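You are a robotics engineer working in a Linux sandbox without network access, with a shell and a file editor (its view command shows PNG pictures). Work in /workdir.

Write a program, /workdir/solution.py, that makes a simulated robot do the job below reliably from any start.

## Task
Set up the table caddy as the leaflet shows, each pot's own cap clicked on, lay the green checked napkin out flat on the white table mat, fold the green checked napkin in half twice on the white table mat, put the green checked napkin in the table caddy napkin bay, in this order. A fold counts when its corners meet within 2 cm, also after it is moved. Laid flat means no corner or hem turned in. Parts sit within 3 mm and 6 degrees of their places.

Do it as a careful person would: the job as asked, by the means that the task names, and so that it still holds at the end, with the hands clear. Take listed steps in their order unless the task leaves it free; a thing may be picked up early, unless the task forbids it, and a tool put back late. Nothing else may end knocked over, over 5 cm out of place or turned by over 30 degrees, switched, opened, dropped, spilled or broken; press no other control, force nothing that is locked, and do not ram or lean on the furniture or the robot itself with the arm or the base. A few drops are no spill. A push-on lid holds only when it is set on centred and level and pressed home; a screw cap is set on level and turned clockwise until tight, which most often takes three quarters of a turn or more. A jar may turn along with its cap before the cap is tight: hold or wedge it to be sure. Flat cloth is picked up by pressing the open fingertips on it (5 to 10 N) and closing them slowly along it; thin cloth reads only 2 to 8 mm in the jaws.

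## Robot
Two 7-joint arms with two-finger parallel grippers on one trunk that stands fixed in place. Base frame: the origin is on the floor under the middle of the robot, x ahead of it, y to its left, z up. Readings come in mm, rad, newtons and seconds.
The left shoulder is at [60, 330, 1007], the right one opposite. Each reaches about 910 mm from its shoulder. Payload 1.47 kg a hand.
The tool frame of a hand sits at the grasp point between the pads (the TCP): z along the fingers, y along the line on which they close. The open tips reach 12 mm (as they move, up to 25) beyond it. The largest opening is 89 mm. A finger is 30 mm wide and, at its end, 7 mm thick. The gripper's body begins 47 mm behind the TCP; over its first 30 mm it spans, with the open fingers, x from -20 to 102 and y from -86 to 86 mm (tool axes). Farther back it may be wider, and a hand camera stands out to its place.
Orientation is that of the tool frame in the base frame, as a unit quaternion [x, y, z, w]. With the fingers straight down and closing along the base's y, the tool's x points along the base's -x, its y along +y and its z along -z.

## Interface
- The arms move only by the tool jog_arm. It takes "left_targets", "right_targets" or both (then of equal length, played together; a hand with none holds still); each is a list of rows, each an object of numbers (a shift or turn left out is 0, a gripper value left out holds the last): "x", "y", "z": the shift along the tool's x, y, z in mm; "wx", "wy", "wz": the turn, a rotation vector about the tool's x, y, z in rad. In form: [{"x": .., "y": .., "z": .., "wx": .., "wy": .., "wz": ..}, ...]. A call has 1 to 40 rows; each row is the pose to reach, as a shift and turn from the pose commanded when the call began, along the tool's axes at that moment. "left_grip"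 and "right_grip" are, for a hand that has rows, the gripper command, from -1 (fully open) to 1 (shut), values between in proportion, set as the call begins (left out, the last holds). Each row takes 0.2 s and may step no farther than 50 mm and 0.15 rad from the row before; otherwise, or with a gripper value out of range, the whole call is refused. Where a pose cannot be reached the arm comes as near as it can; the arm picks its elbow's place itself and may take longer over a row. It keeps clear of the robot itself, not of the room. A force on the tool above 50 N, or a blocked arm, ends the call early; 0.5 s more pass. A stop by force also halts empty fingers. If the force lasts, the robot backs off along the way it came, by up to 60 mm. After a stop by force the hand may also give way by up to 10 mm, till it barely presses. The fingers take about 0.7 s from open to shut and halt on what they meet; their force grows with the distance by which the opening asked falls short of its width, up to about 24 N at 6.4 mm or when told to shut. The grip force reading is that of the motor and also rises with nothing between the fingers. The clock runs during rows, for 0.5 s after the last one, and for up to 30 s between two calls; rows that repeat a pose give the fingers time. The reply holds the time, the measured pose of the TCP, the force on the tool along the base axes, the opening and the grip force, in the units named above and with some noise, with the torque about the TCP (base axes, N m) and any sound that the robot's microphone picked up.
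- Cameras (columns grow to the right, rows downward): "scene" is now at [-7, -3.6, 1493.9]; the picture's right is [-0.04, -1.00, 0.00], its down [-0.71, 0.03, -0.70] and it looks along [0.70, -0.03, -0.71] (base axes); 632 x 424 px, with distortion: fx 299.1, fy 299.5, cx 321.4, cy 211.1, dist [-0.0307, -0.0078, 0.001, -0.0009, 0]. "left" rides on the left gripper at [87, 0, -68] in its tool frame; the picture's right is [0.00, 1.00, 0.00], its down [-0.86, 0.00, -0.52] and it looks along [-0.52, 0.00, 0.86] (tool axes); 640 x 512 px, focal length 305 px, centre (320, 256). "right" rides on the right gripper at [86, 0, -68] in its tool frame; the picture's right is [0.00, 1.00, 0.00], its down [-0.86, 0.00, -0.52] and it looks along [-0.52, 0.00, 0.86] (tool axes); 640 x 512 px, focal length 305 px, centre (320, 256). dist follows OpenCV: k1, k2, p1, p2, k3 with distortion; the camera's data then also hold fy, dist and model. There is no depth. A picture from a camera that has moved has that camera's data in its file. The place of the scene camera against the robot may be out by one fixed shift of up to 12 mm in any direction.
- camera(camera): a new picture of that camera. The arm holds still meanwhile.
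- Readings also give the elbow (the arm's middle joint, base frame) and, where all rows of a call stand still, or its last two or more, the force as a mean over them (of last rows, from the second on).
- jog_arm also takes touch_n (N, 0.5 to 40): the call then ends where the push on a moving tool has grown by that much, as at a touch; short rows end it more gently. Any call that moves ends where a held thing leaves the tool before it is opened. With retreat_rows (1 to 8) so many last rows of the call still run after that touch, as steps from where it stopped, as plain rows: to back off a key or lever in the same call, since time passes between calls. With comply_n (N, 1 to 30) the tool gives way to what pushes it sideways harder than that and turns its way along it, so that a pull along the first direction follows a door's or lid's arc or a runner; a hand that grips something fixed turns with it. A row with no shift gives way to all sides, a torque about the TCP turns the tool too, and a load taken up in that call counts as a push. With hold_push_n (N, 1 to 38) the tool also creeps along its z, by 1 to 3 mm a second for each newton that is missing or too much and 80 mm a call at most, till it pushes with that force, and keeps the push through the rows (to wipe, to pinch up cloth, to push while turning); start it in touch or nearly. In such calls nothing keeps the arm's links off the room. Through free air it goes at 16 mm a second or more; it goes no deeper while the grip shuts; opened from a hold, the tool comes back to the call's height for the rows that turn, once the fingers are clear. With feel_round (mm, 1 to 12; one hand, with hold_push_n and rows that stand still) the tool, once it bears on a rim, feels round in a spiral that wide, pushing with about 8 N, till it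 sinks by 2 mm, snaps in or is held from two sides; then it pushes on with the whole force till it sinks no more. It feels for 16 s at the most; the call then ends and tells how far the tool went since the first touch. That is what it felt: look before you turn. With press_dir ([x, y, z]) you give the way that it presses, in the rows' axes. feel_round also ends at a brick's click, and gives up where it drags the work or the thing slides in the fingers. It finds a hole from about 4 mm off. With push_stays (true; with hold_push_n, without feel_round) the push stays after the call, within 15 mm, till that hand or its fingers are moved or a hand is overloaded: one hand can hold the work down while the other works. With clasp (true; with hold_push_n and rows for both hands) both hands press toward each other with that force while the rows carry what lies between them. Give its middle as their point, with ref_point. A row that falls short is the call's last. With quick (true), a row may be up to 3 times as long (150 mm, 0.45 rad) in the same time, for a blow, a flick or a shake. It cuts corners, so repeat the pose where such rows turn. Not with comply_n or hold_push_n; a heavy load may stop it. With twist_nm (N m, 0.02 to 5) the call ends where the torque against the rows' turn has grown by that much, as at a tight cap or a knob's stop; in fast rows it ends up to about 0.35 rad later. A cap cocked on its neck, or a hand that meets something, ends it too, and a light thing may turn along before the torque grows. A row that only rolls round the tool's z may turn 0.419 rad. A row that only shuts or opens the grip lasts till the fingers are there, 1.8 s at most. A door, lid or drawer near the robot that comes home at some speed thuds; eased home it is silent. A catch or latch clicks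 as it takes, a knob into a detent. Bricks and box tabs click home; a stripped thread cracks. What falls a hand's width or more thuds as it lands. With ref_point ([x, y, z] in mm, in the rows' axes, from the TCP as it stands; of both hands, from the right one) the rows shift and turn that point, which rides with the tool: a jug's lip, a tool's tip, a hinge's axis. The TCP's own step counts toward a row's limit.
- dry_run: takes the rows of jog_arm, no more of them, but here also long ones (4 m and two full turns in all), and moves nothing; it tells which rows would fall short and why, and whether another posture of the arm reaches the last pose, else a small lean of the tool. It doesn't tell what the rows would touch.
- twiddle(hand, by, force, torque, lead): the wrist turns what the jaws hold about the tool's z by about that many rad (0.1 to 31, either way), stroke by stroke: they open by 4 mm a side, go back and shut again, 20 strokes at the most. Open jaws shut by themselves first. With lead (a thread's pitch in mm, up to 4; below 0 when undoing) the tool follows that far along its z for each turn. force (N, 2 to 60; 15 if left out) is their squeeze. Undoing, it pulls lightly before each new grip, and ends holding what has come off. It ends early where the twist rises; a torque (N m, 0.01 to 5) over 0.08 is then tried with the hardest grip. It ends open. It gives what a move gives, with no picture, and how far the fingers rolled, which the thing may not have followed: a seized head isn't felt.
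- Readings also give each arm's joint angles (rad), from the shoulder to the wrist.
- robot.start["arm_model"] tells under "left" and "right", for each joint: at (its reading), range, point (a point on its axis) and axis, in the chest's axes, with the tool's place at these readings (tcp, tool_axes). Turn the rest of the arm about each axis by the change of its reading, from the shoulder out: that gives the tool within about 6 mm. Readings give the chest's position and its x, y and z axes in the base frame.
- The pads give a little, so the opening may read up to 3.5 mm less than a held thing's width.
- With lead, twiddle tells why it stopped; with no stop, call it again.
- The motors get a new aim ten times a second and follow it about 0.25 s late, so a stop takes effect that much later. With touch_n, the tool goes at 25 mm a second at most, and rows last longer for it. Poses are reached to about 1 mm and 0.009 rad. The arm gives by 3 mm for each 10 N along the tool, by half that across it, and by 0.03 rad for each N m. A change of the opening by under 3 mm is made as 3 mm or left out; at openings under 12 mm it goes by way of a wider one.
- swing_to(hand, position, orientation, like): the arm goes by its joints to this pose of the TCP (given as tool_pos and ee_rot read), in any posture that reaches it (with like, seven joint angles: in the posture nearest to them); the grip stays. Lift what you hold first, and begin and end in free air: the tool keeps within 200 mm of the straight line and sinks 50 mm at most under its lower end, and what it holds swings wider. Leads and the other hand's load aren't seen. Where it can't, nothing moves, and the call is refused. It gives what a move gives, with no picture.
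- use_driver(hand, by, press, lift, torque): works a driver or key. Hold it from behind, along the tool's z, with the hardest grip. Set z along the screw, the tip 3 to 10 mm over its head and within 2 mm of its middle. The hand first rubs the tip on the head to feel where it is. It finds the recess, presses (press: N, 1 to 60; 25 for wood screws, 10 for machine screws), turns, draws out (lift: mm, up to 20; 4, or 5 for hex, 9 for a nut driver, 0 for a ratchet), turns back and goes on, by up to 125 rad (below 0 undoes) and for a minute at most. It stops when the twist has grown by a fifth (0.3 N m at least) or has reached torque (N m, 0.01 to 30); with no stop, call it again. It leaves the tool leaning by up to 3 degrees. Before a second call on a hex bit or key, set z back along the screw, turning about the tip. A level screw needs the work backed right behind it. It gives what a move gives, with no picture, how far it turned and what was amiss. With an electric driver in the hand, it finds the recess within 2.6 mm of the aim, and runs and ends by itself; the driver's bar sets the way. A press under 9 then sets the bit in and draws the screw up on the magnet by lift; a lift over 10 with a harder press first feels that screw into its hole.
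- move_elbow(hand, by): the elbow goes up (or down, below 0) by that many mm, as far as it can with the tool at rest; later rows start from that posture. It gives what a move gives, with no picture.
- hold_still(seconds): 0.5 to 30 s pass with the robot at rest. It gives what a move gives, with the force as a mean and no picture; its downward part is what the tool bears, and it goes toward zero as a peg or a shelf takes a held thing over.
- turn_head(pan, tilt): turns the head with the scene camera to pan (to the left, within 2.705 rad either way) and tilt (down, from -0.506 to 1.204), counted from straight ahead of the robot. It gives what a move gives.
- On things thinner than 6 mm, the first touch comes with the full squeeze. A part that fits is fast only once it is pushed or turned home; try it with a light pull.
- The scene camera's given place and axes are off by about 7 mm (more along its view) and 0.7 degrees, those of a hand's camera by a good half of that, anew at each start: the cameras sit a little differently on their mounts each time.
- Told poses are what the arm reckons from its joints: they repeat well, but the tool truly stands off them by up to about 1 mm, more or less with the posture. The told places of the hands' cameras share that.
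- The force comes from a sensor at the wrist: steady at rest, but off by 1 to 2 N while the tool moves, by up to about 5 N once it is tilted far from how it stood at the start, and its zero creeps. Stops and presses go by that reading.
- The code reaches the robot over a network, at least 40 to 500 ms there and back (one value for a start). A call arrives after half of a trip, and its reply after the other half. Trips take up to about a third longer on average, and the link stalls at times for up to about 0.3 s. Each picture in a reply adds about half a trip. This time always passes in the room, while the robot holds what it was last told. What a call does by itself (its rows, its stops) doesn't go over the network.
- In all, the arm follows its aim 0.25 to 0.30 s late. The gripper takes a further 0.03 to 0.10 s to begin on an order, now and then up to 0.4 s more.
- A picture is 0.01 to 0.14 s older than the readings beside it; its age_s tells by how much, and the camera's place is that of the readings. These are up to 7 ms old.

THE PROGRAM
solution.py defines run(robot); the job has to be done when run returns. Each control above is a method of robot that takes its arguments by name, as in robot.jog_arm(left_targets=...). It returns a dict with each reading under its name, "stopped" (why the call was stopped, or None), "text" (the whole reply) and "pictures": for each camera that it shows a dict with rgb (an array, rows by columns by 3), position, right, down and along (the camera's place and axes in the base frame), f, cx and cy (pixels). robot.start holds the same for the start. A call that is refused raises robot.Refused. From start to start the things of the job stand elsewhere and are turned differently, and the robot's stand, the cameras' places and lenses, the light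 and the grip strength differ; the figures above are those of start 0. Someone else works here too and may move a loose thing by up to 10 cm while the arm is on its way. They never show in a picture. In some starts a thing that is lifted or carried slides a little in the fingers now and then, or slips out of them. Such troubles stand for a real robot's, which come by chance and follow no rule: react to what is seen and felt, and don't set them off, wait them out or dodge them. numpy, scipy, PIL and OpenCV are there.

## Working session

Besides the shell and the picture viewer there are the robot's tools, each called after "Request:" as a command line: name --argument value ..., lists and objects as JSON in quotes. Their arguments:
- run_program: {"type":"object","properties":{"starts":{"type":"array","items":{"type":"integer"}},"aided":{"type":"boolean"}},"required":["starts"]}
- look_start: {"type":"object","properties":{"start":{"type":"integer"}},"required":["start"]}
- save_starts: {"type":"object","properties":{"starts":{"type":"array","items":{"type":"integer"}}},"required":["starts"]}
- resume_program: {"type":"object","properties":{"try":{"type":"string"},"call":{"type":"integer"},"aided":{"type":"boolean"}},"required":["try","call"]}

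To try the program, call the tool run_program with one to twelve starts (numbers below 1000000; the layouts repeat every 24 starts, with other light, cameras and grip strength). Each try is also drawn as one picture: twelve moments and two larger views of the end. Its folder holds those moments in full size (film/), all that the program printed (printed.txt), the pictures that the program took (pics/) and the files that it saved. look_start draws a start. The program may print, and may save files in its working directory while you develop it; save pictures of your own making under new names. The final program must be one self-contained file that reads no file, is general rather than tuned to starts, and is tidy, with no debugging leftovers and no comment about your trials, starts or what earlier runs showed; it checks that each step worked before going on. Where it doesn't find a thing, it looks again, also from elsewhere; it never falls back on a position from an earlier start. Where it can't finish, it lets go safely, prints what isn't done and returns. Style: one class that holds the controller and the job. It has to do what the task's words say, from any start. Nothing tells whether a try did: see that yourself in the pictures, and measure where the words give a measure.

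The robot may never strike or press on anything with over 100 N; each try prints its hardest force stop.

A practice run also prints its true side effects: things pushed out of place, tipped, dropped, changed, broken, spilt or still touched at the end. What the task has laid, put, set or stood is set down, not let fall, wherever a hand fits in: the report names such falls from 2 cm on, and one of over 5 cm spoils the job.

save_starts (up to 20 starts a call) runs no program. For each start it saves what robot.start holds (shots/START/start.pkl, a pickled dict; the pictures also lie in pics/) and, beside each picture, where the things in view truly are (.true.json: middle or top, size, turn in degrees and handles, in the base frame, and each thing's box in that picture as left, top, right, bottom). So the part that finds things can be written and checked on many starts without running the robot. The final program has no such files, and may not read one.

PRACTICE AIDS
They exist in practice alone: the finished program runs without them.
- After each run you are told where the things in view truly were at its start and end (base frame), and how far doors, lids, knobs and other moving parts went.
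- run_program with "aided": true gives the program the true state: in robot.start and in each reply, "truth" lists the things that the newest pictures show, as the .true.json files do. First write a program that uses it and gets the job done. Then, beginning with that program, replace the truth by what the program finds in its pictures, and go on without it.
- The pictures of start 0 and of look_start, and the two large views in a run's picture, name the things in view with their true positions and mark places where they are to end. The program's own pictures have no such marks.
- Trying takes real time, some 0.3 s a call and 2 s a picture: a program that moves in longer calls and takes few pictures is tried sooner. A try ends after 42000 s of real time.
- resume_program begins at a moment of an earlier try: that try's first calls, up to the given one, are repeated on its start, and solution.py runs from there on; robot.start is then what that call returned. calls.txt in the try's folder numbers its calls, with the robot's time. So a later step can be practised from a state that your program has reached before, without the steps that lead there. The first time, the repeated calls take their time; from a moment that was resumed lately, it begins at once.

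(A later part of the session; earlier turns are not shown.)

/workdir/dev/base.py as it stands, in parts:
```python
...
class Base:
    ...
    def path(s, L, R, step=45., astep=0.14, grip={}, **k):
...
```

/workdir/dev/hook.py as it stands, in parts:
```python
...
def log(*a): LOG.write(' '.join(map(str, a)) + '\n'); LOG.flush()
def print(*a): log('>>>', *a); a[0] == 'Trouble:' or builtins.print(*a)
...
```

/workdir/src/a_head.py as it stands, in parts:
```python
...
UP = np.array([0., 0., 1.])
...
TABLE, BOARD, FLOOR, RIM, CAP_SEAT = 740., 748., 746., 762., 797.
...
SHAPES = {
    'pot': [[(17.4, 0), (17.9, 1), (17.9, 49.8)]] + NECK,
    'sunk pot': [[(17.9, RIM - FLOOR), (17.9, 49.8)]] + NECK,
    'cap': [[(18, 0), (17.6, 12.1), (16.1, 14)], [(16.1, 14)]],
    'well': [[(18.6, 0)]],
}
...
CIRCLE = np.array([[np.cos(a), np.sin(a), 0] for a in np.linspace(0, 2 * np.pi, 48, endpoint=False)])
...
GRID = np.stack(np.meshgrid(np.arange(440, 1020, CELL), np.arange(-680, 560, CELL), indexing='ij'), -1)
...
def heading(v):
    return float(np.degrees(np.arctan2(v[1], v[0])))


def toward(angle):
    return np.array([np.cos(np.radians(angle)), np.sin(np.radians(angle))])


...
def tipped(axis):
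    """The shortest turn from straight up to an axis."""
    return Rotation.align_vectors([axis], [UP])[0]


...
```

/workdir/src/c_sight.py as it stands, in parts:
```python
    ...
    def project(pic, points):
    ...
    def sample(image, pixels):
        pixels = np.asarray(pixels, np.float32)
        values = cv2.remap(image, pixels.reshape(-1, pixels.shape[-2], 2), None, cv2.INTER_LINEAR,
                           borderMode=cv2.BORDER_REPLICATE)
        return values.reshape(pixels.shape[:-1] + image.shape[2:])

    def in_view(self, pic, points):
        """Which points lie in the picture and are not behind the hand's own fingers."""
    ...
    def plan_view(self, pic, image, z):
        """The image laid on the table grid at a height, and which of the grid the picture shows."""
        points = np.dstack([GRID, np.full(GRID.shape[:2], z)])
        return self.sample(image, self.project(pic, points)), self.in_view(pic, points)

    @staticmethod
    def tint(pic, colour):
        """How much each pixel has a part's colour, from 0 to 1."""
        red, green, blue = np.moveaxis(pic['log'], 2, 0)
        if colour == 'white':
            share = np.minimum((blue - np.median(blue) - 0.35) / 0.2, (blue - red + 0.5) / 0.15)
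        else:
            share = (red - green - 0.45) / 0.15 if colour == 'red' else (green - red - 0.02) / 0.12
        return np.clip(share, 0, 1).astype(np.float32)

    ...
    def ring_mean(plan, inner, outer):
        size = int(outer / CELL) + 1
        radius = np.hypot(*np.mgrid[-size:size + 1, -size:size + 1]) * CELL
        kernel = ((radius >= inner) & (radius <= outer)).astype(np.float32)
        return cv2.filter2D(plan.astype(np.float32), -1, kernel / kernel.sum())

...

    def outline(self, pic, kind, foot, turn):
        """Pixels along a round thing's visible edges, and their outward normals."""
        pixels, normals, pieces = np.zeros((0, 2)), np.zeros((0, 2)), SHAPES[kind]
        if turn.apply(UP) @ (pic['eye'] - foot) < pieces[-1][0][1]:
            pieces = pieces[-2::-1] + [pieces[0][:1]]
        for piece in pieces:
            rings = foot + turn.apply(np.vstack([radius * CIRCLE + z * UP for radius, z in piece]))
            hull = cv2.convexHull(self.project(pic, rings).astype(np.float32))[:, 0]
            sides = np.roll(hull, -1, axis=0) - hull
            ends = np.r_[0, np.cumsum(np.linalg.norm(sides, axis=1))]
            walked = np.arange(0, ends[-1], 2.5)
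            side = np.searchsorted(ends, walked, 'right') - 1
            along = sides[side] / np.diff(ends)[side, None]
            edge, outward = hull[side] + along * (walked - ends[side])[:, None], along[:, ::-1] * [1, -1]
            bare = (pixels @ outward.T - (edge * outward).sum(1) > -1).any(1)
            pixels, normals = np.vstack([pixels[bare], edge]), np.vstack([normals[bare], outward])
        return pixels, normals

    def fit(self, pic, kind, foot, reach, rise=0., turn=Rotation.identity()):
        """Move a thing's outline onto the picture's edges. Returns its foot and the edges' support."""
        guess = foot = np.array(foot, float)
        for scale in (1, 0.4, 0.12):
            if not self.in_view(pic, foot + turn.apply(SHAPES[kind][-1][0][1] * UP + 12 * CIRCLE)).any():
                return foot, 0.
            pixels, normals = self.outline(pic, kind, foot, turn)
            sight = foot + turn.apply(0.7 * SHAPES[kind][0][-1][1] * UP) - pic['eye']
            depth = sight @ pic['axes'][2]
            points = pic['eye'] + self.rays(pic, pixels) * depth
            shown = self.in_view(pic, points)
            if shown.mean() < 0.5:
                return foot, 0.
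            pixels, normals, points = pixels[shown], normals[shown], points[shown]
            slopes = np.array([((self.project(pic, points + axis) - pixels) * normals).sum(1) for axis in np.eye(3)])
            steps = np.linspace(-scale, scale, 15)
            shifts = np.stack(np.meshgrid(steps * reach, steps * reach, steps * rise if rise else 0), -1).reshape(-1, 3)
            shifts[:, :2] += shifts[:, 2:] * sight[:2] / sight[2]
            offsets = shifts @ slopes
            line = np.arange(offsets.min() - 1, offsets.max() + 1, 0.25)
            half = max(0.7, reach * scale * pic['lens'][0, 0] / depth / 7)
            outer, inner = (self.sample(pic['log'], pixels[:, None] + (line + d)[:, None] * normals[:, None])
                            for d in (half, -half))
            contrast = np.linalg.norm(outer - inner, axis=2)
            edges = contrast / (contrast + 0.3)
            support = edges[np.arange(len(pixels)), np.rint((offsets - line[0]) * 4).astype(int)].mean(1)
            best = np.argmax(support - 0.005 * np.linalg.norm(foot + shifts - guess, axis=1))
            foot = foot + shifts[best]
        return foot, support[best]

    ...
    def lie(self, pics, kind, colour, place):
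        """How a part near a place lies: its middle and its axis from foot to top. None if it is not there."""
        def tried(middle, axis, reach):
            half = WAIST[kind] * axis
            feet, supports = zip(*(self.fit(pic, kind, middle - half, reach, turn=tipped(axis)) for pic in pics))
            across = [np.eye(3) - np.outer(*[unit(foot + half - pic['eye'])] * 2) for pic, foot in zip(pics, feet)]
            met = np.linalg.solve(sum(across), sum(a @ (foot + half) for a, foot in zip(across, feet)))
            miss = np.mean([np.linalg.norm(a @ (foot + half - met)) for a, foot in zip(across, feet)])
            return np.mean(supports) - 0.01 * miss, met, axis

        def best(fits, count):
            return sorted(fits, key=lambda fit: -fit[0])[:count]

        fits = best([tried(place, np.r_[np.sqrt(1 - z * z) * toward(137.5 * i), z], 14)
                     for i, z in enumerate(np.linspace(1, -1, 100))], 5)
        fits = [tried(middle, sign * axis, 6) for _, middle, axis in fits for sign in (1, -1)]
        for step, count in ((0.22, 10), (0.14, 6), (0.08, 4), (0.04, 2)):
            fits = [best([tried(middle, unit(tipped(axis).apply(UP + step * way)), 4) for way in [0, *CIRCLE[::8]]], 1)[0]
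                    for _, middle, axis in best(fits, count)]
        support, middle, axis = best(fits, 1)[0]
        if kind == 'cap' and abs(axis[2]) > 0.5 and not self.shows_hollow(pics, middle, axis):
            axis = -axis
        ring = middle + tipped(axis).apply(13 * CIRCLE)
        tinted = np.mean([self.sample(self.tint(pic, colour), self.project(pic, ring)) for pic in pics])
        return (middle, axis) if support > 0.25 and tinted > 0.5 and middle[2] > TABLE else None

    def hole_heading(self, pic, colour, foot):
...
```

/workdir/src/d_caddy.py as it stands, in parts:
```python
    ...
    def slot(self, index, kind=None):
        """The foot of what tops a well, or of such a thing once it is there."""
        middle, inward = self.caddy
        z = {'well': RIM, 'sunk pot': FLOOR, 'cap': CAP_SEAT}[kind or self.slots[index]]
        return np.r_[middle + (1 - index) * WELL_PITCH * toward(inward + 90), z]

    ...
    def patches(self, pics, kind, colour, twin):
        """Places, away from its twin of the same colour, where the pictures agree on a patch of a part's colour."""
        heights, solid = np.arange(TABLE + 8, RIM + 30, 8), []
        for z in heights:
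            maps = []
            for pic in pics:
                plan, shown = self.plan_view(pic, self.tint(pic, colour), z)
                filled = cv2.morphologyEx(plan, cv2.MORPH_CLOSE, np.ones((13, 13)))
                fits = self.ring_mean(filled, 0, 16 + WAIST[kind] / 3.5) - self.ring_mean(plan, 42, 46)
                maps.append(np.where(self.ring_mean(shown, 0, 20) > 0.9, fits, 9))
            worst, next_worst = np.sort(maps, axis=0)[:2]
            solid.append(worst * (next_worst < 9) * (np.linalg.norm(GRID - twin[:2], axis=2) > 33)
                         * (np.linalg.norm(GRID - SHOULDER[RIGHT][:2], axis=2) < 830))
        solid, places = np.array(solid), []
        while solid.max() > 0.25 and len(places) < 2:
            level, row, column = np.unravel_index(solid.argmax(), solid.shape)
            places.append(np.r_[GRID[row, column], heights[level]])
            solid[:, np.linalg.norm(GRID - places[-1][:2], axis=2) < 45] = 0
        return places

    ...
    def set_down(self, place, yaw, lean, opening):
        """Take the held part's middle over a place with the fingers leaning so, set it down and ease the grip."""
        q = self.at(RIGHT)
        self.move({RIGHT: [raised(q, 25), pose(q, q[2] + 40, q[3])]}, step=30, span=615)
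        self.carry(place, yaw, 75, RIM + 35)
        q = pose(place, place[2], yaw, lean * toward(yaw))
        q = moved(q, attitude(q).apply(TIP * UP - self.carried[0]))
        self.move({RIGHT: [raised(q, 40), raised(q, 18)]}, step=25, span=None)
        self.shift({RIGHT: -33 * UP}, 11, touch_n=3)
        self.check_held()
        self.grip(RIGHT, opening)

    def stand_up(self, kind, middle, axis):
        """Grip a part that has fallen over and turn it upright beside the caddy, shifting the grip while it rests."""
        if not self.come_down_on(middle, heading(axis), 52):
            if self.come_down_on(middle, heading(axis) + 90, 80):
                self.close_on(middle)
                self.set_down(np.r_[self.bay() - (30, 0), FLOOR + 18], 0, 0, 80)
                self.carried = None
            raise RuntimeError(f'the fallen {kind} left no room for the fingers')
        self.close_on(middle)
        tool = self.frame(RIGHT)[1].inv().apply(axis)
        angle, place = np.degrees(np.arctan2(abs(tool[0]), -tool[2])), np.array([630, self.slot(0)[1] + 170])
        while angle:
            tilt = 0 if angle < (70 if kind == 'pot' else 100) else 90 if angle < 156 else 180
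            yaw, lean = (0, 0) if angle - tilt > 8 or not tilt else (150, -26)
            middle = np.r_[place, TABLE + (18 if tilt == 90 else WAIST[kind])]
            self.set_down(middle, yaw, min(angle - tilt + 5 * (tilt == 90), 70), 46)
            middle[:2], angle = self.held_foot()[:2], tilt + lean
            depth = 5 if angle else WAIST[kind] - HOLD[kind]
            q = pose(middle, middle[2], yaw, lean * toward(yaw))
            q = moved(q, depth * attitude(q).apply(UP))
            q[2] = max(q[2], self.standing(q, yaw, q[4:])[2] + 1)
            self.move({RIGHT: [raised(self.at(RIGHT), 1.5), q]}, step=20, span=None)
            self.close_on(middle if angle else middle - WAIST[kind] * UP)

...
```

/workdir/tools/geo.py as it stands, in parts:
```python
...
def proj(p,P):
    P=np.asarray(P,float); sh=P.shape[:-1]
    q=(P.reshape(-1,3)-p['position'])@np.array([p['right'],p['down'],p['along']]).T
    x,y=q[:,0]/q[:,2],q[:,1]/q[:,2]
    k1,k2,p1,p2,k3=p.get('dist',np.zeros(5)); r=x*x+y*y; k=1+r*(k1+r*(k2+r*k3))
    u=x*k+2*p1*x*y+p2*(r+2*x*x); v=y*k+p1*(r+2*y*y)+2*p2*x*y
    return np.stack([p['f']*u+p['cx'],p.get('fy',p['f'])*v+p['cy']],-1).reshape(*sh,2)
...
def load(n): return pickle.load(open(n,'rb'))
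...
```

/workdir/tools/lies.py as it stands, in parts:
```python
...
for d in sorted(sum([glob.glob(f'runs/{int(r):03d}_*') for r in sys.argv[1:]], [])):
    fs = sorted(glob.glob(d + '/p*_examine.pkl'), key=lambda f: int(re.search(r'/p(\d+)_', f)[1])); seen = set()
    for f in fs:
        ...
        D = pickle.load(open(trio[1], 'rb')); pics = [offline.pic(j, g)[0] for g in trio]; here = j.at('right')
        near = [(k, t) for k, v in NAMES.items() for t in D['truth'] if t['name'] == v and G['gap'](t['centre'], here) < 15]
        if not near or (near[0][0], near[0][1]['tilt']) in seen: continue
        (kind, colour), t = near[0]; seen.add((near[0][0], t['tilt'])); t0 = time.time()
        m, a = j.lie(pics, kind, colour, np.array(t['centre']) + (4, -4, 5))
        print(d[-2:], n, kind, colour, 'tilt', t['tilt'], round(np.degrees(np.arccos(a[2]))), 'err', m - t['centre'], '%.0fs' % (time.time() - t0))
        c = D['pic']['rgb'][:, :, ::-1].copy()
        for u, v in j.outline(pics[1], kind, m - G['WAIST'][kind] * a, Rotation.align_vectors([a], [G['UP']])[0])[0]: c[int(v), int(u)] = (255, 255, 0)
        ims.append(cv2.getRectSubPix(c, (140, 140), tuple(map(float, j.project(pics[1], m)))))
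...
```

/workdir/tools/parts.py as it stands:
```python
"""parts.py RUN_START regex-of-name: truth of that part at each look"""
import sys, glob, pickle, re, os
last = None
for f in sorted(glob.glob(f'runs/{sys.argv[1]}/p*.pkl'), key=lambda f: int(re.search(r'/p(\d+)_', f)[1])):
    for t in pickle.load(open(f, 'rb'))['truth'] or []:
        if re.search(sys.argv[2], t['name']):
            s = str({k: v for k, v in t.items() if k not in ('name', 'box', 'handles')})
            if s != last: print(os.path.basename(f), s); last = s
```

```bash
cd /workdir; cat > tools/seg.sh <<'E'
# seg.sh RUN_START from-regex nth lines
awk -v r="$2" -v n=$3 '$0~r{c++} c>=n' runs/$1/log.txt | grep -v "look p\|<survey\|<let_go\|<rise\|<park\|<examine\|   caddy" | sed 's/array//g; s/ t=[0-9]*//; s/ e=-*[0-9]*//; s/  */ /g; s/shift<//; s/move<//' | cut -c1-${5:-110} | head -$4
E
echo 87; bash tools/seg.sh 035_start87 "LIE cap green .*710" 1 19;  echo 85; bash tools/seg.sh 035_start85 "confirm cap white" 1 14; echo 92; bash tools/seg.sh 035_start92 "LIE pot green" 1 16
```

```text
87
 LIE cap green [ 710. -230. 756.] (([ 709.7, -229.2, 750.4]), ([-15., 6., -99.]))
#204 come_down_on r[710,-231,828,158,0,0] w=52.0 Fz=0.4
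#205 come_down_on r[710,-229,746,158,0,0] w=52.0 Fz=0.3
#206 grip r[711,-229,746,158,0,0] w=35.6 Fz=3.0
#207 set_down r[710,-229,787,158,0,0] w=35.6 Fz=0.6
#208 carry r[630,24,791,150,0,0] w=35.6 Fz=0.5
#209 set_down r[631,24,760,150,8,-5] w=35.6 Fz=0.6
#210 set_down r[632,24,743,150,8,-5] w=35.6 Fz=0.9
#211 grip r[631,23,743,150,8,-5] w=45.6 Fz=0.8
#212 stand_up r[632,24,747,150,22,-13] w=45.6 Fz=1.0
#213 grip r[632,24,748,150,22,-13] w=36.0 Fz=1.3
#214 set_down r[631,24,788,150,0,0] w=36.0 Fz=0.6
#215 carry r[629,24,796,0,0,0] w=36.0 Fz=0.3
#216 set_down r[630,25,775,0,69,0] w=36.0 Fz=0.3
#217 set_down r[629,25,756,0,69,0] w=36.0 Fz=0.8
#218 grip r[629,25,756,0,69,0] w=46.0 Fz=0.2
#219 stand_up r[630,25,753,0,0,0] w=46.0 Fz=0.6
#220 grip r[630,24,753,0,0,0] w=0.0 Fz=0.6
>>> Trouble: the part is not in the fingers
85
 confirm cap white [ 658. -484. 748.] -> [ 658. -483. 750.1] 0.49
 turn 96.9
#73 pick_part r[657,-483,774,-5,0,0] w=57.6 Fz=-0.2
#74 pick_part r[657,-482,746,-5,0,0] w=57.6 Fz=0.3
#75 pick_part r[656,-482,749,-5,0,0] w=57.6 Fz=-0.7
#76 grip r[657,-482,749,-5,0,0] w=35.9 Fz=-0.4
#77 carry r[594,-221,828,92,0,0] w=35.1 Fz=-0.3
 confirm sunk pot white [ 592.4 -187. 746. ] -> [ 592.7 -188.2 746. ] 0.4
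 turn 12.4
#79 seat_part r[595,-191,810,104,0,0] w=35.1 Fz=-0.4
#80 seat_part r[595,-190,798,104,0,0] w=35.1 Fz=7.7
#81 grip r[595,-190,798,105,0,0] w=52.4 Fz=0.0
 confirm cap white [ 592.7 -188. 798. ] -> None 0.46
>>> Trouble: the white cap is not sitting on its pot
92
 LIE pot green [ 742. -412. 780.] (([ 744. , -412.9, 778.9]), ([ 0., 0., 100.]))
#93 pick_part r[744,-413,850,0,2,0] w=58.1 Fz=0.5
 confirm pot green [ 744. -412.9 748.9] -> [ 743.8 -412.8 748.6] 0.42
#95 pick_part r[744,-413,821,0,2,0] w=58.1 Fz=0.6
#96 pick_part r[743,-412,774,0,2,0] w=58.1 Fz=0.6
#97 grip r[743,-412,774,0,2,0] w=35.7 Fz=0.6
#98 carry r[622,-307,809,80,0,2] w=35.7 Fz=-0.4
 confirm well green [ 628.6 -273.5 762. ] -> [ 628.6 -273.7 762. ] 0.72
#100 seat_part r[630,-274,792,79,0,2] w=35.7 Fz=0.0
#101 seat_part r[629,-275,772,79,0,2] w=35.7 Fz=4.8
#102 grip r[629,-275,772,79,0,2] w=51.7 Fz=0.7
 confirm sunk pot green [ 628.6 -273.6 746. ] -> [ 628.5 -274.1 746. ] 0.52
#105 pick_part r[674,-488,824,0,0,0] w=57.5 Fz=0.2
 confirm cap white [ 673.6 -487.4 748. ] -> [ 675. -487.2 750.9] 0.57
 turn 80.5
#107 pick_part r[674,-487,774,0,0,0] w=57.5 Fz=0.9
```

```bash
cd /workdir; echo 92; bash tools/seg.sh 035_start92 "Trouble: the part is not" 1 0;  grep -B9 -m1 "Trouble: the part is not" runs/035_start92/log.txt | cut -c1-110; echo 91; bash tools/seg.sh 035_start91 "LIE pot white .*704" 1 0; awk '/LIE pot white .*704/{f=1} f' runs/035_start91/log.txt | grep "grip r\|set_down r.*" | grep "grip" | cut -c1-80 | head -10; grep -B16 -m1 "Trouble: the part is not" runs/035_start91/log.txt | grep -v look | cut -c1-110; python3 tools/parts.py 035_start91 "wooden" | cut -c1-70 | head -8; python3 tools/parts.py 035_start91 "tooth" | cut -c1-130 | head -8; ls runs/035_start85/p1[5-9]*
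```

```text
92
#120 t=271 shift<rise r[650,-143,860,81,0,0] w=0.0 Fz=0.3 e=-291
#121 t=275 move<pick_part r[743,-488,823,0,4,0] w=58.1 Fz=0.2 e=-382
   look p29_pick_part after #122
   confirm cap red [ 743.7 -487.2  748. ] -> [ 744.  -487.3  748.9] 0.49
   turn 80.7
#123 t=276 move<pick_part r[744,-487,776,0,4,0] w=58.1 Fz=0.8 e=-384
#124 t=279 shift<pick_part r[743,-488,746,0,4,0] w=58.1 Fz=1.0 e=-385
#125 t=280 shift<pick_part r[743,-488,749,0,4,0] w=58.1 Fz=0.3 e=-385
#126 t=282 shift<grip r[743,-487,749,0,4,0] w=0.0 Fz=0.2 e=-385
>>> Trouble: the part is not in the fingers
91
#58 t=171 shift<grip r[698,-242,766,0,0,0] w=35.8 Fz=0.1 e=-271
#63 t=186 shift<grip r[631,26,764,150,0,0] w=45.4 Fz=-0.1 e=-221
#65 t=190 shift<grip r[631,26,765,150,22,-13] w=35.2 Fz=-0.2 e=-182
#70 t=203 shift<grip r[635,27,776,0,69,0] w=45.4 Fz=0.3 e=-32
#72 t=208 shift<grip r[630,27,753,0,0,0] w=35.2 Fz=-0.1 e=-182
#77 t=219 shift<grip r[631,28,754,150,-4,2] w=45.4 Fz=-0.2 e=-230
#79 t=223 shift<grip r[632,27,754,150,22,-13] w=35.2 Fz=0.1 e=-188
#84 t=237 shift<grip r[635,27,763,0,64,0] w=45.4 Fz=0.4 e=-33
#86 t=242 shift<grip r[630,28,768,0,0,0] w=35.2 Fz=-0.1 e=-195
#92 t=259 shift<grip r[609,-145,773,74,0,0] w=51.5 Fz=0.1 e=-295
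#193 t=546 move<examine r[744,-400,860,-6,4,-1] w=89.0 Fz=-0.6 e=-383
#195 t=551 move<examine r[744,-400,860,-116,4,0] w=89.0 Fz=-0.4 e=-349
   LIE pot green [ 746. -400.  780.] (array([ 753.6, -410.6,  774.5]), array([-28., -23.,  93.]))
#197 t=563 move<come_down_on r[754,-411,828,-141,3,0] w=51.8 Fz=-0.5 e=-347
#198 t=567 shift<come_down_on r[754,-411,770,-141,3,0] w=51.8 Fz=0.0 e=-350
#199 t=569 shift<grip r[753,-411,770,-141,2,0] w=35.5 Fz=-0.2 e=-351
#200 t=570 move<set_down r[753,-411,810,-141,2,-1] w=35.5 Fz=-1.3 e=-348
#201 t=576 move<carry r[630,25,793,0,-1,2] w=35.2 Fz=-0.8 e=-234
#202 t=578 move<set_down r[633,26,784,0,19,0] w=35.2 Fz=-1.1 e=-231
#203 t=580 shift<set_down r[633,27,774,0,19,0] w=35.2 Fz=-0.2 e=-229
#204 t=581 shift<grip r[633,27,774,0,19,0] w=45.4 Fz=-0.3 e=-229
#205 t=583 move<stand_up r[630,26,767,0,0,0] w=45.4 Fz=-0.4 e=-228
#206 t=585 shift<grip r[630,26,767,0,0,0] w=0.0 Fz=-0.3 e=-228
>>> Trouble: the part is not in the fingers
p01_survey.pkl {'centre': [696.0, -234.0, 756.0], 'size': [216.0, 284.
p17_seat_part.pkl {'centre': [699.0, -178.0, 756.0], 'size': [216.0, 2
p34_seat_part.pkl {'centre': [703.0, -179.0, 756.0], 'size': [216.0, 2
p48_survey.pkl {'centre': [677.0, -42.0, 756.0], 'size': [216.0, 284.0
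p01_survey.pkl {'centre': [745.0, -418.0, 778.0], 'size': [36.0, 36.0, 60.0], 'yaw': 180.0, 'tilt': 0, 'foot_top_z': [748.0, 808.0
p48_survey.pkl {'centre': [663.0, 28.0, 776.0], 'size': [36.0, 36.0, 60.0], 'yaw': -35.0, 'tilt': 0, 'foot_top_z': [746.0, 806.0]}
p115_seat_part.pkl {'centre': [560.0, -306.0, 809.0], 'size': [36.0, 36.0, 60.0], 'yaw': 39.0, 'tilt': 0, 'foot_top_z': [778.0, 83
p116_survey.pkl {'centre': [651.0, -314.0, 937.0], 'size': [36.0, 36.0, 60.0], 'yaw': -108.0, 'tilt': 25, 'foot_top_z': [899.0, 97
p117_survey.pkl {'centre': [673.0, -461.0, 923.0], 'size': [36.0, 36.0, 60.0], 'yaw': -36.0, 'tilt': 16, 'foot_top_z': [887.0, 958
p118_survey.pkl {'centre': [689.0, -317.0, 942.0], 'size': [36.0, 36.0, 60.0], 'yaw': 53.0, 'tilt': 16, 'foot_top_z': [906.0, 978.
p119_survey.pkl {'centre': [650.0, -405.0, 937.0], 'size': [36.0, 36.0, 60.0], 'yaw': -108.0, 'tilt': 25, 'foot_top_z': [899.0, 97
p120_survey.pkl {'centre': [673.0, -551.0, 923.0], 'size': [36.0, 36.0, 60.0], 'yaw': -36.0, 'tilt': 16, 'foot_top_z': [887.0, 959
runs/035_start85/p15_seat_part.pkl
runs/035_start85/p16_put_pot.pkl
runs/035_start85/p17_pick_part.pkl
runs/035_start85/p18_seat_part.pkl
runs/035_start85/p19_put_pot.pkl
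```

```bash
cd /workdir; ls runs/035_start89/p*pkl | sed 's/.*\///' | sed -n 10,50p | tr '\n' ' ' | sed 's/_survey.pkl/s/g; s/_examine.pkl/e/g'; python3 - <<'E'
import sys, glob, pickle, re, cv2, numpy as np
sys.path.insert(0, 'tools'); from geo import proj
ims = []
for d, name in (('035_start89', 'salt cellar'), ('034_start86', 'white pot cap')):
    n = 0
    for f in sorted(glob.glob(f'runs/{d}/p*.pkl'), key=lambda f: int(re.search(r'/p(\d+)_', f)[1])):
        D = pickle.load(open(f, 'rb'))
        for t in D['truth'] or []:
            if t['name'] == name and t['centre'][1] > -80 and n < 10:
                u, v = np.array(proj(D['pic'], np.array(t['centre']))).ravel()[:2]
                if 20 < u < 620 and 20 < v < 490:
                    c = cv2.getRectSubPix(D['pic']['rgb'][:, :, ::-1].copy(), (200, 200), (float(u), float(v)))
                    cv2.putText(c, f.split('/')[-1][:6], (2, 12), 0, 0.45, (0, 0, 255), 1); ims.append(c); n += 1
while len(ims) % 5: ims.append(ims[0] * 0)
cv2.imwrite('view/a.png', np.vstack([np.hstack(ims[i:i + 5]) for i in range(0, len(ims), 5)]))
E
```

```text
p100e p101s p102s p103s p104e p105e p106e p107s p108s p109s p10e p110e p111e p112e p113e p114e p115e p116s p117s p118s p119e p11s p120e p121e p122e p123e p124e p125s p126s p127s p128e p129e p12s p130e p131s p132s p133s p134e p135e p136e p137s 
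```

View /workdir/view/a.png

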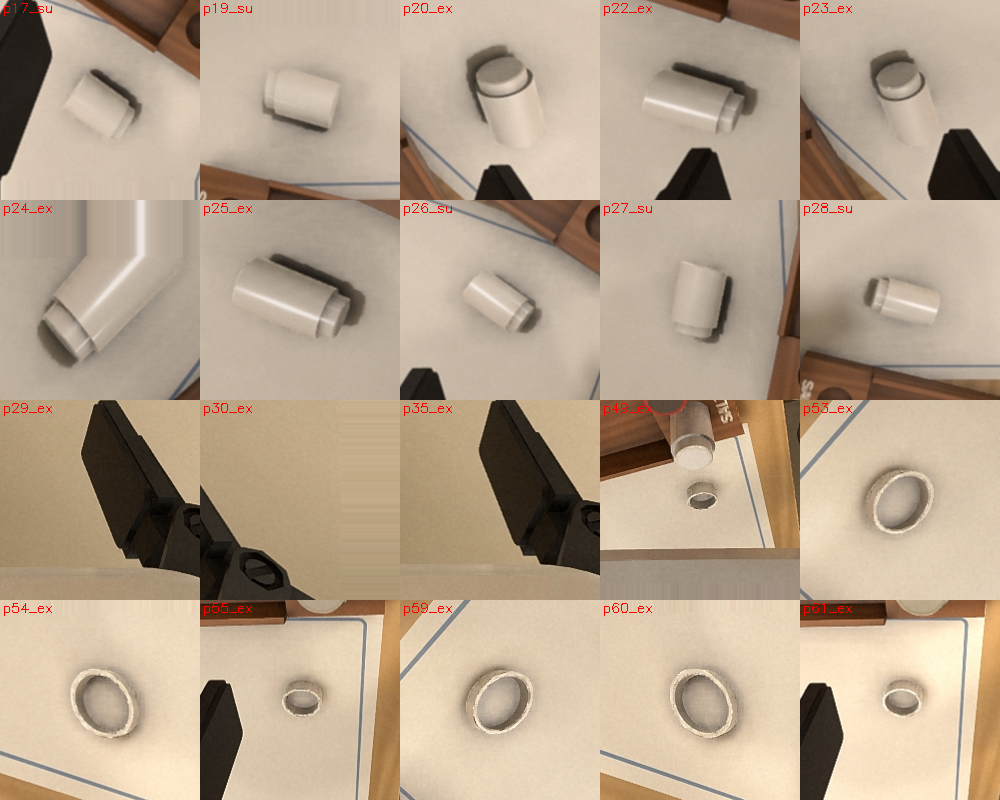

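```bash
cd /workdir; cat > tools/white.py <<'E'
"""white tint references: the white parts' tops against the board, for several references"""
import sys; sys.path.insert(0, 'tools'); from offline import *; import offline
j = job(); C = G['CIRCLE']; UP = G['UP']; W, B, Wd = [], [], []
fs = [f for f in sorted(glob.glob('runs/03[1345]*/p*.pkl')) if any(k in f for k in ('put_', 'seat', 'pick', 'p0'))]
for f in fs[::2]:
    D = pickle.load(open(f, 'rb'))
    if 'read' not in D: continue
    p, _ = offline.pic(j, f); r, g, b = np.moveaxis(p['log'][::4, ::4], 2, 0); hue = b - r
    brown = hue < np.percentile(hue, 90) - 0.25
    refs = np.array([np.median(b), np.percentile(b[brown], 50), np.percentile(b[brown], 80), np.percentile(b[brown], 92), min(np.median(b), np.percentile(b[brown], 92))]) if brown.any() else np.zeros(5)
    for t in D['truth'] or []:
        if t['name'] in ('salt cellar', 'white pot cap') and t['tilt'] < 3:
            pts = np.r_[t['centre'][:2], t['foot_top_z'][1]] + 13.3 * C
            if j.in_view(p, pts).all(): W.append(np.median(j.sample(p['log'], j.project(p, pts))[:, 2]) - refs)
        if 'grey board' in t['name']:
            pts = np.r_[t['centre'][:2], 748] + 13 * C + (35, 0, 0)
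            if j.in_view(p, pts).all(): B.append(np.median(j.sample(p['log'], j.project(p, pts))[:, 2]) - refs)
np.set_printoptions(precision=2)
print(len(W), np.percentile(W, [0, 2, 5, 50], 0)); print(len(B), np.percentile(B, [50, 90, 98], 0))
E
python3 tools/white.py; python3 tools/parts.py 035_start91 salt | cut -c1-140 | head -4; python3 tools/parts.py 035_start89 salt | cut -c1-140 | head -3
```

```text
329 [[-0.55 -0.57 -0.84 -0.92 -0.55]
 [ 0.21  0.2  -0.01 -0.12  0.21]
 [ 0.47  0.46  0.23  0.12  0.47]
 [ 0.87  0.86  0.69  0.62  0.87]]
163 [[ 0.17  0.17 -0.01 -0.07  0.17]
 [ 0.28  0.3   0.08  0.02  0.28]
 [ 0.35  0.39  0.15  0.06  0.35]]
p01_survey.pkl {'centre': [605.0, -418.0, 778.0], 'size': [36.0, 36.0, 60.0], 'yaw': 180.0, 'tilt': 0, 'foot_top_z': [748.0, 808.0]}
p05_survey.pkl {'centre': [623.0, -355.0, 770.0], 'size': [36.0, 36.0, 60.0], 'yaw': 176.0, 'tilt': 0, 'foot_top_z': [740.0, 800.0]}
p11_survey.pkl {'centre': [698.0, -242.0, 776.0], 'size': [36.0, 36.0, 60.0], 'yaw': 86.0, 'tilt': 0, 'foot_top_z': [746.0, 806.0]}
p17_seat_part.pkl {'centre': [608.0, -176.0, 813.0], 'size': [36.0, 36.0, 60.0], 'yaw': -162.0, 'tilt': 180, 'foot_top_z': [783.0, 843.0]}
p01_survey.pkl {'centre': [608.0, -417.0, 778.0], 'size': [36.0, 36.0, 60.0], 'yaw': 177.0, 'tilt': 0, 'foot_top_z': [748.0, 808.0]}
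p05_survey.pkl {'centre': [617.0, -357.0, 770.0], 'size': [36.0, 36.0, 60.0], 'yaw': -103.0, 'tilt': 0, 'foot_top_z': [740.0, 800.0]}
p11_survey.pkl {'centre': [677.0, -24.0, 758.0], 'size': [36.0, 36.0, 60.0], 'yaw': -106.0, 'tilt': 90, 'foot_top_z': [734.0, 782.0]}
```

```bash
cd /workdir; python3 - <<'E'
p='tools/white.py'; s=open(p).read()
a=s.index("    refs = "); b=s.index("    for t in D")
s=s[:a]+"    m = np.median(b); refs = np.array([m, min(m, np.percentile(b, 99.5) - 0.8), min(m, np.percentile(b, 99) - 0.7), min(m, np.percentile(b, 25) + 0.5), min(m, np.percentile(b, 70) - 0.1), min(m, np.percentile(b, 90) - 0.3)])\n"+s[b:]
s=s.replace("- refs)\n        if 'grey","- refs); W[-1][1] < 0.45 and print(f[5:], t['name'], t['centre'], W[-1])\n        if 'grey").replace("fs[::2]","fs")
open(p,'w').write(s)
E
python3 tools/white.py | tail -22
```

```text
034_start85/p21_put_cap.pkl white pot cap [595.0, -186.0, 805.0] [0.4 0.4 0.4 0.5 0.4 0.4]
034_start86/p03_survey.pkl salt cellar [610.0, -417.0, 778.0] [0.2 0.2 0.2 0.2 0.2 0.2]
034_start88/p30_seat_part.pkl white pot cap [639.0, -168.0, 834.0] [0.2 0.2 0.2 0.2 0.2 0.2]
034_start91/p17_seat_part.pkl salt cellar [608.0, -177.0, 812.0] [0.2 0.2 0.2 0.2 0.2 0.2]
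034_start91/p26_seat_part.pkl white pot cap [609.0, -176.0, 834.0] [0.2 0.2 0.2 0.2 0.2 0.2]
035_start84/p20_seat_part.pkl white pot cap [609.0, -223.0, 833.0] [0.1 0.1 0.1 0.1 0.1 0.1]
035_start85/p06_put_pot.pkl salt cellar [594.0, -187.0, 776.0] [0.4 0.4 0.4 0.5 0.4 0.4]
035_start85/p21_seat_part.pkl white pot cap [594.0, -218.0, 835.0] [-0.1 -0.1 -0.1 -0.1 -0.1 -0.1]
035_start85/p22_put_cap.pkl salt cellar [594.0, -187.0, 776.0] [0.3 0.3 0.3 0.3 0.3 0.3]
035_start85/p22_put_cap.pkl white pot cap [594.0, -187.0, 805.0] [0.3 0.3 0.3 0.3 0.3 0.3]
035_start86/p03_survey.pkl salt cellar [610.0, -417.0, 778.0] [0.3 0.3 0.3 0.3 0.3 0.3]
035_start86/p26_seat_part.pkl white pot cap [598.0, -201.0, 832.0] [-0.1 -0.1 -0.1 -0.1 -0.1 -0.1]
035_start87/p26_seat_part.pkl white pot cap [612.0, -179.0, 833.0] [0.3 0.3 0.3 0.3 0.3 0.3]
035_start90/p20_seat_part.pkl white pot cap [634.0, -209.0, 834.0] [0.1 0.1 0.1 0.1 0.1 0.1]
035_start92/p27_seat_part.pkl white pot cap [645.0, -175.0, 832.0] [0.2 0.2 0.2 0.2 0.2 0.2]
631 [[-0.55 -0.55 -0.55 -0.55 -0.55 -0.55]
 [ 0.19  0.19  0.19  0.19  0.19  0.19]
 [ 0.5   0.5   0.5   0.51  0.5   0.5 ]
 [ 0.87  0.88  0.9   0.88  0.87  0.92]]
327 [[0.17 0.2  0.23 0.17 0.17 0.22]
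 [0.3  0.35 0.45 0.33 0.3  0.31]
 [0.36 0.59 0.6  0.41 0.36 0.36]]
```

```bash
cd /workdir; python3 - <<'E'
p='src/c_sight.py'; s=open(p).read()
a=s.index("    def outline("); b=s.index("    def fit(")
s=s[:a]+'''    def outline(self, pic, kind, foot, turn):
        """Pixels along an upright round thing's edges, or along a turned one's silhouette, and their outward normals."""
        pieces = []
        for piece in SHAPES[kind][:None if turn is None else -1]:
            rings = np.vstack([radius * CIRCLE + z * UP for radius, z in piece])
            hull = cv2.convexHull(self.project(pic, foot + (turn or UPRIGHT).apply(rings)).astype(np.float32))[:, 0]
            sides = np.roll(hull, -1, axis=0) - hull
            ends = np.r_[0, np.cumsum(np.linalg.norm(sides, axis=1))]
            walked = np.arange(0, ends[-1], 2.5)
            side = np.searchsorted(ends, walked, 'right') - 1
            along = sides[side] / np.diff(ends)[side, None]
            pieces.append(np.stack([hull[side] + along * (walked - ends[side])[:, None], along[:, ::-1] * [1, -1]], 1))
        seen = []
        for i, piece in enumerate(pieces):
            for edge, outward in (p.transpose(1, 0, 2) for p in pieces[i + 1:] + ([] if turn is None else pieces[:i])):
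                piece = piece[(piece[:, 0] @ outward.T - (edge * outward).sum(1) > -1).any(1)]
            seen.append(piece)
        return np.vstack(seen).transpose(1, 0, 2)

'''+s[b:]
s=s.replace("rise=0., turn=Rotation.identity()):","rise=0., turn=None):").replace("foot + turn.apply(SHAPES[kind][-1][0][1] * UP + 12 * CIRCLE)","foot + axis * SHAPES[kind][-1][0][1] + 12 * CIRCLE").replace("foot + turn.apply(0.7 * SHAPES[kind][0][-1][1] * UP) - pic","foot + 0.7 * SHAPES[kind][0][-1][1] * axis - pic")
# axis instead of a rotation
s=s.replace("def outline(self, pic, kind, foot, turn):","def outline(self, pic, kind, foot, axis):").replace("SHAPES[kind][:None if turn is None else -1]","SHAPES[kind][:None if axis is UP else -1]").replace("(turn or UPRIGHT).apply(rings)","tipped(axis).apply(rings)").replace("([] if turn is None else pieces[:i])","([] if axis is UP else pieces[:i])")
s=s.replace("rise=0., turn=None):","rise=0., axis=UP):").replace("self.outline(pic, kind, foot, turn)","self.outline(pic, kind, foot, axis)").replace("reach, turn=tipped(axis))","reach, axis=axis)")
s=s.replace("points + axis) - pixels) * normals).sum(1) for axis in np.eye(3)]","points + way) - pixels) * normals).sum(1) for way in np.eye(3)]")
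s=s.replace("if kind == 'cap' and abs(axis[2]) > 0.5 and not","if kind == 'cap' and not")
s=s.replace('''    def tint(pic, colour):
        """How much each pixel has a part's colour, from 0 to 1."""''','''    def tint(pic, colour, bright=0.05):
        """How much each pixel has a part's colour, from 0 to 1; white is brighter than the picture by so much."""''').replace("np.median(blue) - 0.35)","np.median(blue) - bright)")
s=s.replace("self.plan_view(pic, self.tint(pic, colour), z)","self.plan_view(pic, self.tint(pic, colour, 0.35), z)")
s=s.replace("""        ring = middle + tipped(axis).apply(13 * CIRCLE)
        tinted = np.mean([self.sample(self.tint(pic, colour), self.project(pic, ring)) for pic in pics])
        return (middle, axis) if support > 0.25 and tinted > 0.5 and middle[2] > TABLE else None
""","""        tinted, around = (np.mean([self.sample(self.tint(pic, colour, -0.5), self.project(pic, middle + ring)) for pic in pics])
                          for ring in (tipped(axis).apply(13 * CIRCLE), 45 * CIRCLE))
        self.dbg = support, tinted, around
        return (middle, axis) if support > (0.12 if around > 0.8 else 0.3) and tinted > 0.7 and middle[2] > TABLE else None
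""")
open(p,'w').write(s)
p='src/a_head.py'; s=open(p).read()
s=s.replace("    return Rotation.align_vectors([axis], [UP])[0]","    return Rotation.from_rotvec(np.arccos(np.clip(axis[2], -1, 1)) * np.r_[toward(heading(axis) + 90), 0])")
open(p,'w').write(s)
p='src/d_caddy.py'; s=open(p).read()
s=s.replace("""                plan, shown = self.plan_view(pic, self.tint(pic, colour), z)
                filled""","""                plan, shown = self.plan_view(pic, self.tint(pic, colour, 0.35), z)
                if colour == 'white':           # on the mat it shows only by its shading
                    pale, shade = (self.plan_view(pic, image, z)[0] for image in (self.tint(pic, colour, -0.3), pic['log'][..., 1]))
                    shading = cv2.morphologyEx(shade, cv2.MORPH_GRADIENT, np.ones((3, 3)))
                    plan = np.where(self.ring_mean(pale, 32, 40) > 0.8, np.clip(shading / 0.06 - 0.7, 0, 1) * pale, plan)
                filled""")
s=s.replace("RIM + 35)","RIM + 52)").replace("min(angle - tilt + 5 * (tilt == 90), 70)","min(angle - tilt - 5 * (tilt == 90), 70)")
open(p,'w').write(s)
p='tools/lies.py'; s=open(p).read()
s=s.replace("m, a = j.lie(pics, kind, colour, np.array(t['centre']) + (4, -4, 5))","r = j.lie(pics, kind, colour, np.array(t['centre']) + (4, -4, 5))\n        if r is None: print(d[-2:], n, kind, colour, t['tilt'], 'NONE', np.round(np.array(j.dbg) * 100)); continue\n        m, a = r")
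s=s.replace("print(d[-2:], n, kind, colour, 'tilt', t['tilt'], round(np.degrees(np.arccos(a[2]))), 'err', m - t['centre'], '%.0fs' % (time.time() - t0))","N.append(j.dbg); (abs(t['tilt'] - np.degrees(np.arccos(a[2]))) > 7 or np.abs(m - t['centre']).max() > 3.5) and print(d[-10:], n, kind, colour, 'tilt', t['tilt'], round(np.degrees(np.arccos(a[2]))), 'err', m - t['centre'], np.round(np.array(j.dbg) * 100), '%.0fs' % (time.time() - t0))")
s=s.replace("ims = []","ims = []; N = []").replace("Rotation.align_vectors([a], [G['UP']])[0])[0]","a)[0]").replace("G['gap'](t['centre'], here) < 15","G['gap'](t['centre'], here) < 22")
s+="print(len(N), np.round(100 * np.percentile(N, [0, 10, 50], 0)).tolist())\n"
open(p,'w').write(s)
E
(timeout 560 python3 tools/lies.py 34 > /tmp/l34 2>&1 & timeout 560 python3 tools/lies.py 35 > /tmp/l35 2>&1; wait; cat /tmp/l34 /tmp/l35)
```

```text
34_start88 43 cap red tilt 180 156 err [ 0.4 -0.1 -1. ] [55. 74.  0.] 4s
34_start89 40 cap white tilt 0 24 err [-0.2  0.1  3.6] [ 60. 100.  68.] 5s
90 31 pot red 0 NONE [48. 63.  0.]
90 49 pot green 180 NONE [46. 67.  0.]
34_start91 35 cap green tilt 180 139 err [-2.2 -1.2 -1.5] [ 49. 100.   0.] 3s
19 [[42.0, 74.0, 0.0], [45.0, 84.0, 0.0], [52.0, 97.0, 0.0]]
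35_start84 29 cap green tilt 180 138 err [-0.   2.4  3.8] [ 53. 100.   1.] 5s
85 11 pot red 0 NONE [45. 68.  4.]
35_start87 36 cap green tilt 180 143 err [ 0.1 -0.6  3.2] [ 48. 100.   0.] 5s
35_start89 38 cap white tilt 0 24 err [ 0.9 -1.2  2.7] [ 60. 100.  68.] 6s
35_start91 42 cap green tilt 0 7 err [0.7 0.  1.9] [ 41. 100.   0.] 5s
35_start91 45 pot green tilt 0 180 err [ 0.9  0.7 -7.9] [35. 74.  1.] 8s
92 20 pot green 0 NONE [39. 67.  0.]
35_start92 43 cap green tilt 180 156 err [-0.7  1.  -0.4] [ 52. 100.   0.] 4s
15 [[35.0, 74.0, 0.0], [44.0, 87.0, 0.0], [54.0, 100.0, 1.0]]
```

```bash
cd /workdir; python3 - <<'E'
p='src/c_sight.py'; s=open(p).read()
s=s.replace('''        """Pixels along an upright round thing's edges, or along a turned one's silhouette, and their outward normals."""
        pieces = []
        for piece in SHAPES[kind][:None if axis is UP else -1]:
''','''        """Pixels along a round thing's edges (of a tipped pot, its silhouette), and their outward normals."""
        shapes, pieces, silhouette = SHAPES[kind], [], kind == 'pot' and axis is not UP
        for piece in shapes[:-1] + ([] if silhouette else [shapes[-1] if axis @ (pic['eye'] - foot) > 0 else shapes[0][:1]]):
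''').replace("([] if axis is UP else pieces[:i])","pieces[:i * silhouette]")
s=s.replace("            return np.mean(supports) - 0.01 * miss, met, axis","            return np.mean(supports) - 0.01 * miss - (kind == 'pot' and axis[2] < -0.5), met, axis")
s=s.replace("""        return (middle, axis) if support > (0.12 if around > 0.8 else 0.3) and tinted > 0.7 and middle[2] > TABLE else None
""","""        faint = around > 0.8 and middle[1] > self.slot(0)[1]
        return (middle, axis) if support > (0.12 if faint else 0.3) and tinted > 0.5 and middle[2] > TABLE else None
""")
open(p,'w').write(s)
p='src/d_caddy.py'; s=open(p).read()
s=s.replace("plan = np.where(self.ring_mean(pale, 32, 40) > 0.8, np.clip(shading / 0.06 - 0.7, 0, 1) * pale, plan)","on_mat = (self.ring_mean(pale, 32, 40) > 0.6) & (GRID[..., 1] > self.slot(0)[1])\n                    plan = np.where(on_mat, np.clip(shading / 0.06 - 0.7, 0, 1) * pale, plan)")
open(p,'w').write(s)
E
cat > tools/patches.py <<'E'
import sys, re; sys.path.insert(0, 'tools'); from offline import *; import offline
j = job()
for d, kind, name in (('035_start89', 'pot', 'salt cellar'), ('034_start86', 'cap', 'white pot cap'), ('035_start85', 'cap', 'white pot cap')):
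    fs = sorted(glob.glob(f'runs/{d}/p*_survey.pkl'), key=lambda f: int(re.search(r'/p(\d+)_', f)[1]))
    for i in range(6 if kind == 'pot' else 9 if '86' in d else 6, 18 if '85' not in d else 12, 3):
        pics = [offline.pic(j, f)[0] for f in fs[i:i + 3]]
        t = [t['centre'] for f in fs[i:i + 3] for t in pickle.load(open(f, 'rb'))['truth'] if t['name'] == name]
        print(d, fs[i][-15:], t[:1], j.patches(pics, kind, 'white', j.slot(0) if kind == 'cap' else np.array([674, -490.])))
for d, kind, ns, place in (('035_start89', 'pot', (20, 22, 23), (680, -20, 760)), ('034_start86', 'cap', (53, 54, 55), (620, -12, 750))):
    print(j.lie([offline.pic(j, f'runs/{d}/p{n}_examine.pkl')[0] for n in ns], kind, 'white', np.array(place, float)), np.array(j.dbg) * 100)
E
(timeout 560 python3 tools/patches.py > /tmp/l33 2>&1;  timeout 400 python3 tools/lies.py 34 > /tmp/l34 2>&1 & timeout 400 python3 tools/lies.py 35 > /tmp/l35 2>&1; wait; cat /tmp/l33 /tmp/l34 /tmp/l35 | sed 's/array//g')
```

```text
035_start89 /p11_survey.pkl [[677.0, -24.0, 758.0]] []
035_start89 /p14_survey.pkl [[677.0, -24.0, 758.0]] []
035_start89 /p17_survey.pkl [[677.0, -24.0, 758.0]] [([678., -40., 780.]), ([568., -86., 748.])]
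035_start89 /p26_survey.pkl [[677.0, -24.0, 758.0]] [([674., -24., 756.]), ([558.,  -4., 748.])]
034_start86 /p26_survey.pkl [[616.0, -15.0, 747.0]] []
034_start86 /p32_survey.pkl [[616.0, -15.0, 747.0]] []
034_start86 /p44_survey.pkl [[616.0, -15.0, 747.0]] []
035_start85 /p23_survey.pkl [[594.0, -187.0, 805.0]] [([ 572., -160.,  748.]), ([ 702., -106.,  748.])]
035_start85 /p32_survey.pkl [[594.0, -187.0, 805.0]] [([ 572., -160.,  748.]), ([ 702., -106.,  748.])]
(([677.5, -23.5, 757. ]), ([-1. ,  0.2,  0. ])) [ 38.1 100.  100. ]
(([616.8, -16. , 747.3]), ([ 0. , -0.1, -1. ])) [ 43.7 100.  100. ]
34_start87 26 pot white tilt 180 2 err [0.  0.9 8.7] [44. 91. 19.] 7s
34_start89 31 pot white tilt 180 2 err [0.5 0.3 8.5] [46. 97. 27.] 8s
34_start90 49 pot green tilt 180 0 err [ 0.1 -0.2  9. ] [40. 79.  0.] 7s
34_start90 91 pot green tilt 167 13 err [-1.8 -0.7  8.8] [40. 92.  0.] 7s
34_start90 145 pot green tilt 154 24 err [-0.8 -1.4  5.4] [ 40. 100.   0.] 7s
34_start91 35 cap green tilt 180 169 err [-0.4  0.4 -2.6] [ 52. 100.   0.] 6s
21 [[40.0, 63.0, 0.0], [40.0, 79.0, 0.0], [51.0, 97.0, 0.0]]
35_start84 29 cap green tilt 180 172 err [ 0.1 -0.1 -0.7] [ 56. 100.   1.] 6s
35_start87 36 cap green tilt 180 171 err [-0.3  0.2 -1.8] [ 51. 100.   0.] 7s
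35_start92 43 cap green tilt 180 169 err [-1.2  0.4 -1.3] [ 53. 100.   0.] 8s
17 [[34.0, 65.0, 0.0], [41.0, 68.0, 0.0], [54.0, 100.0, 0.0]]
```

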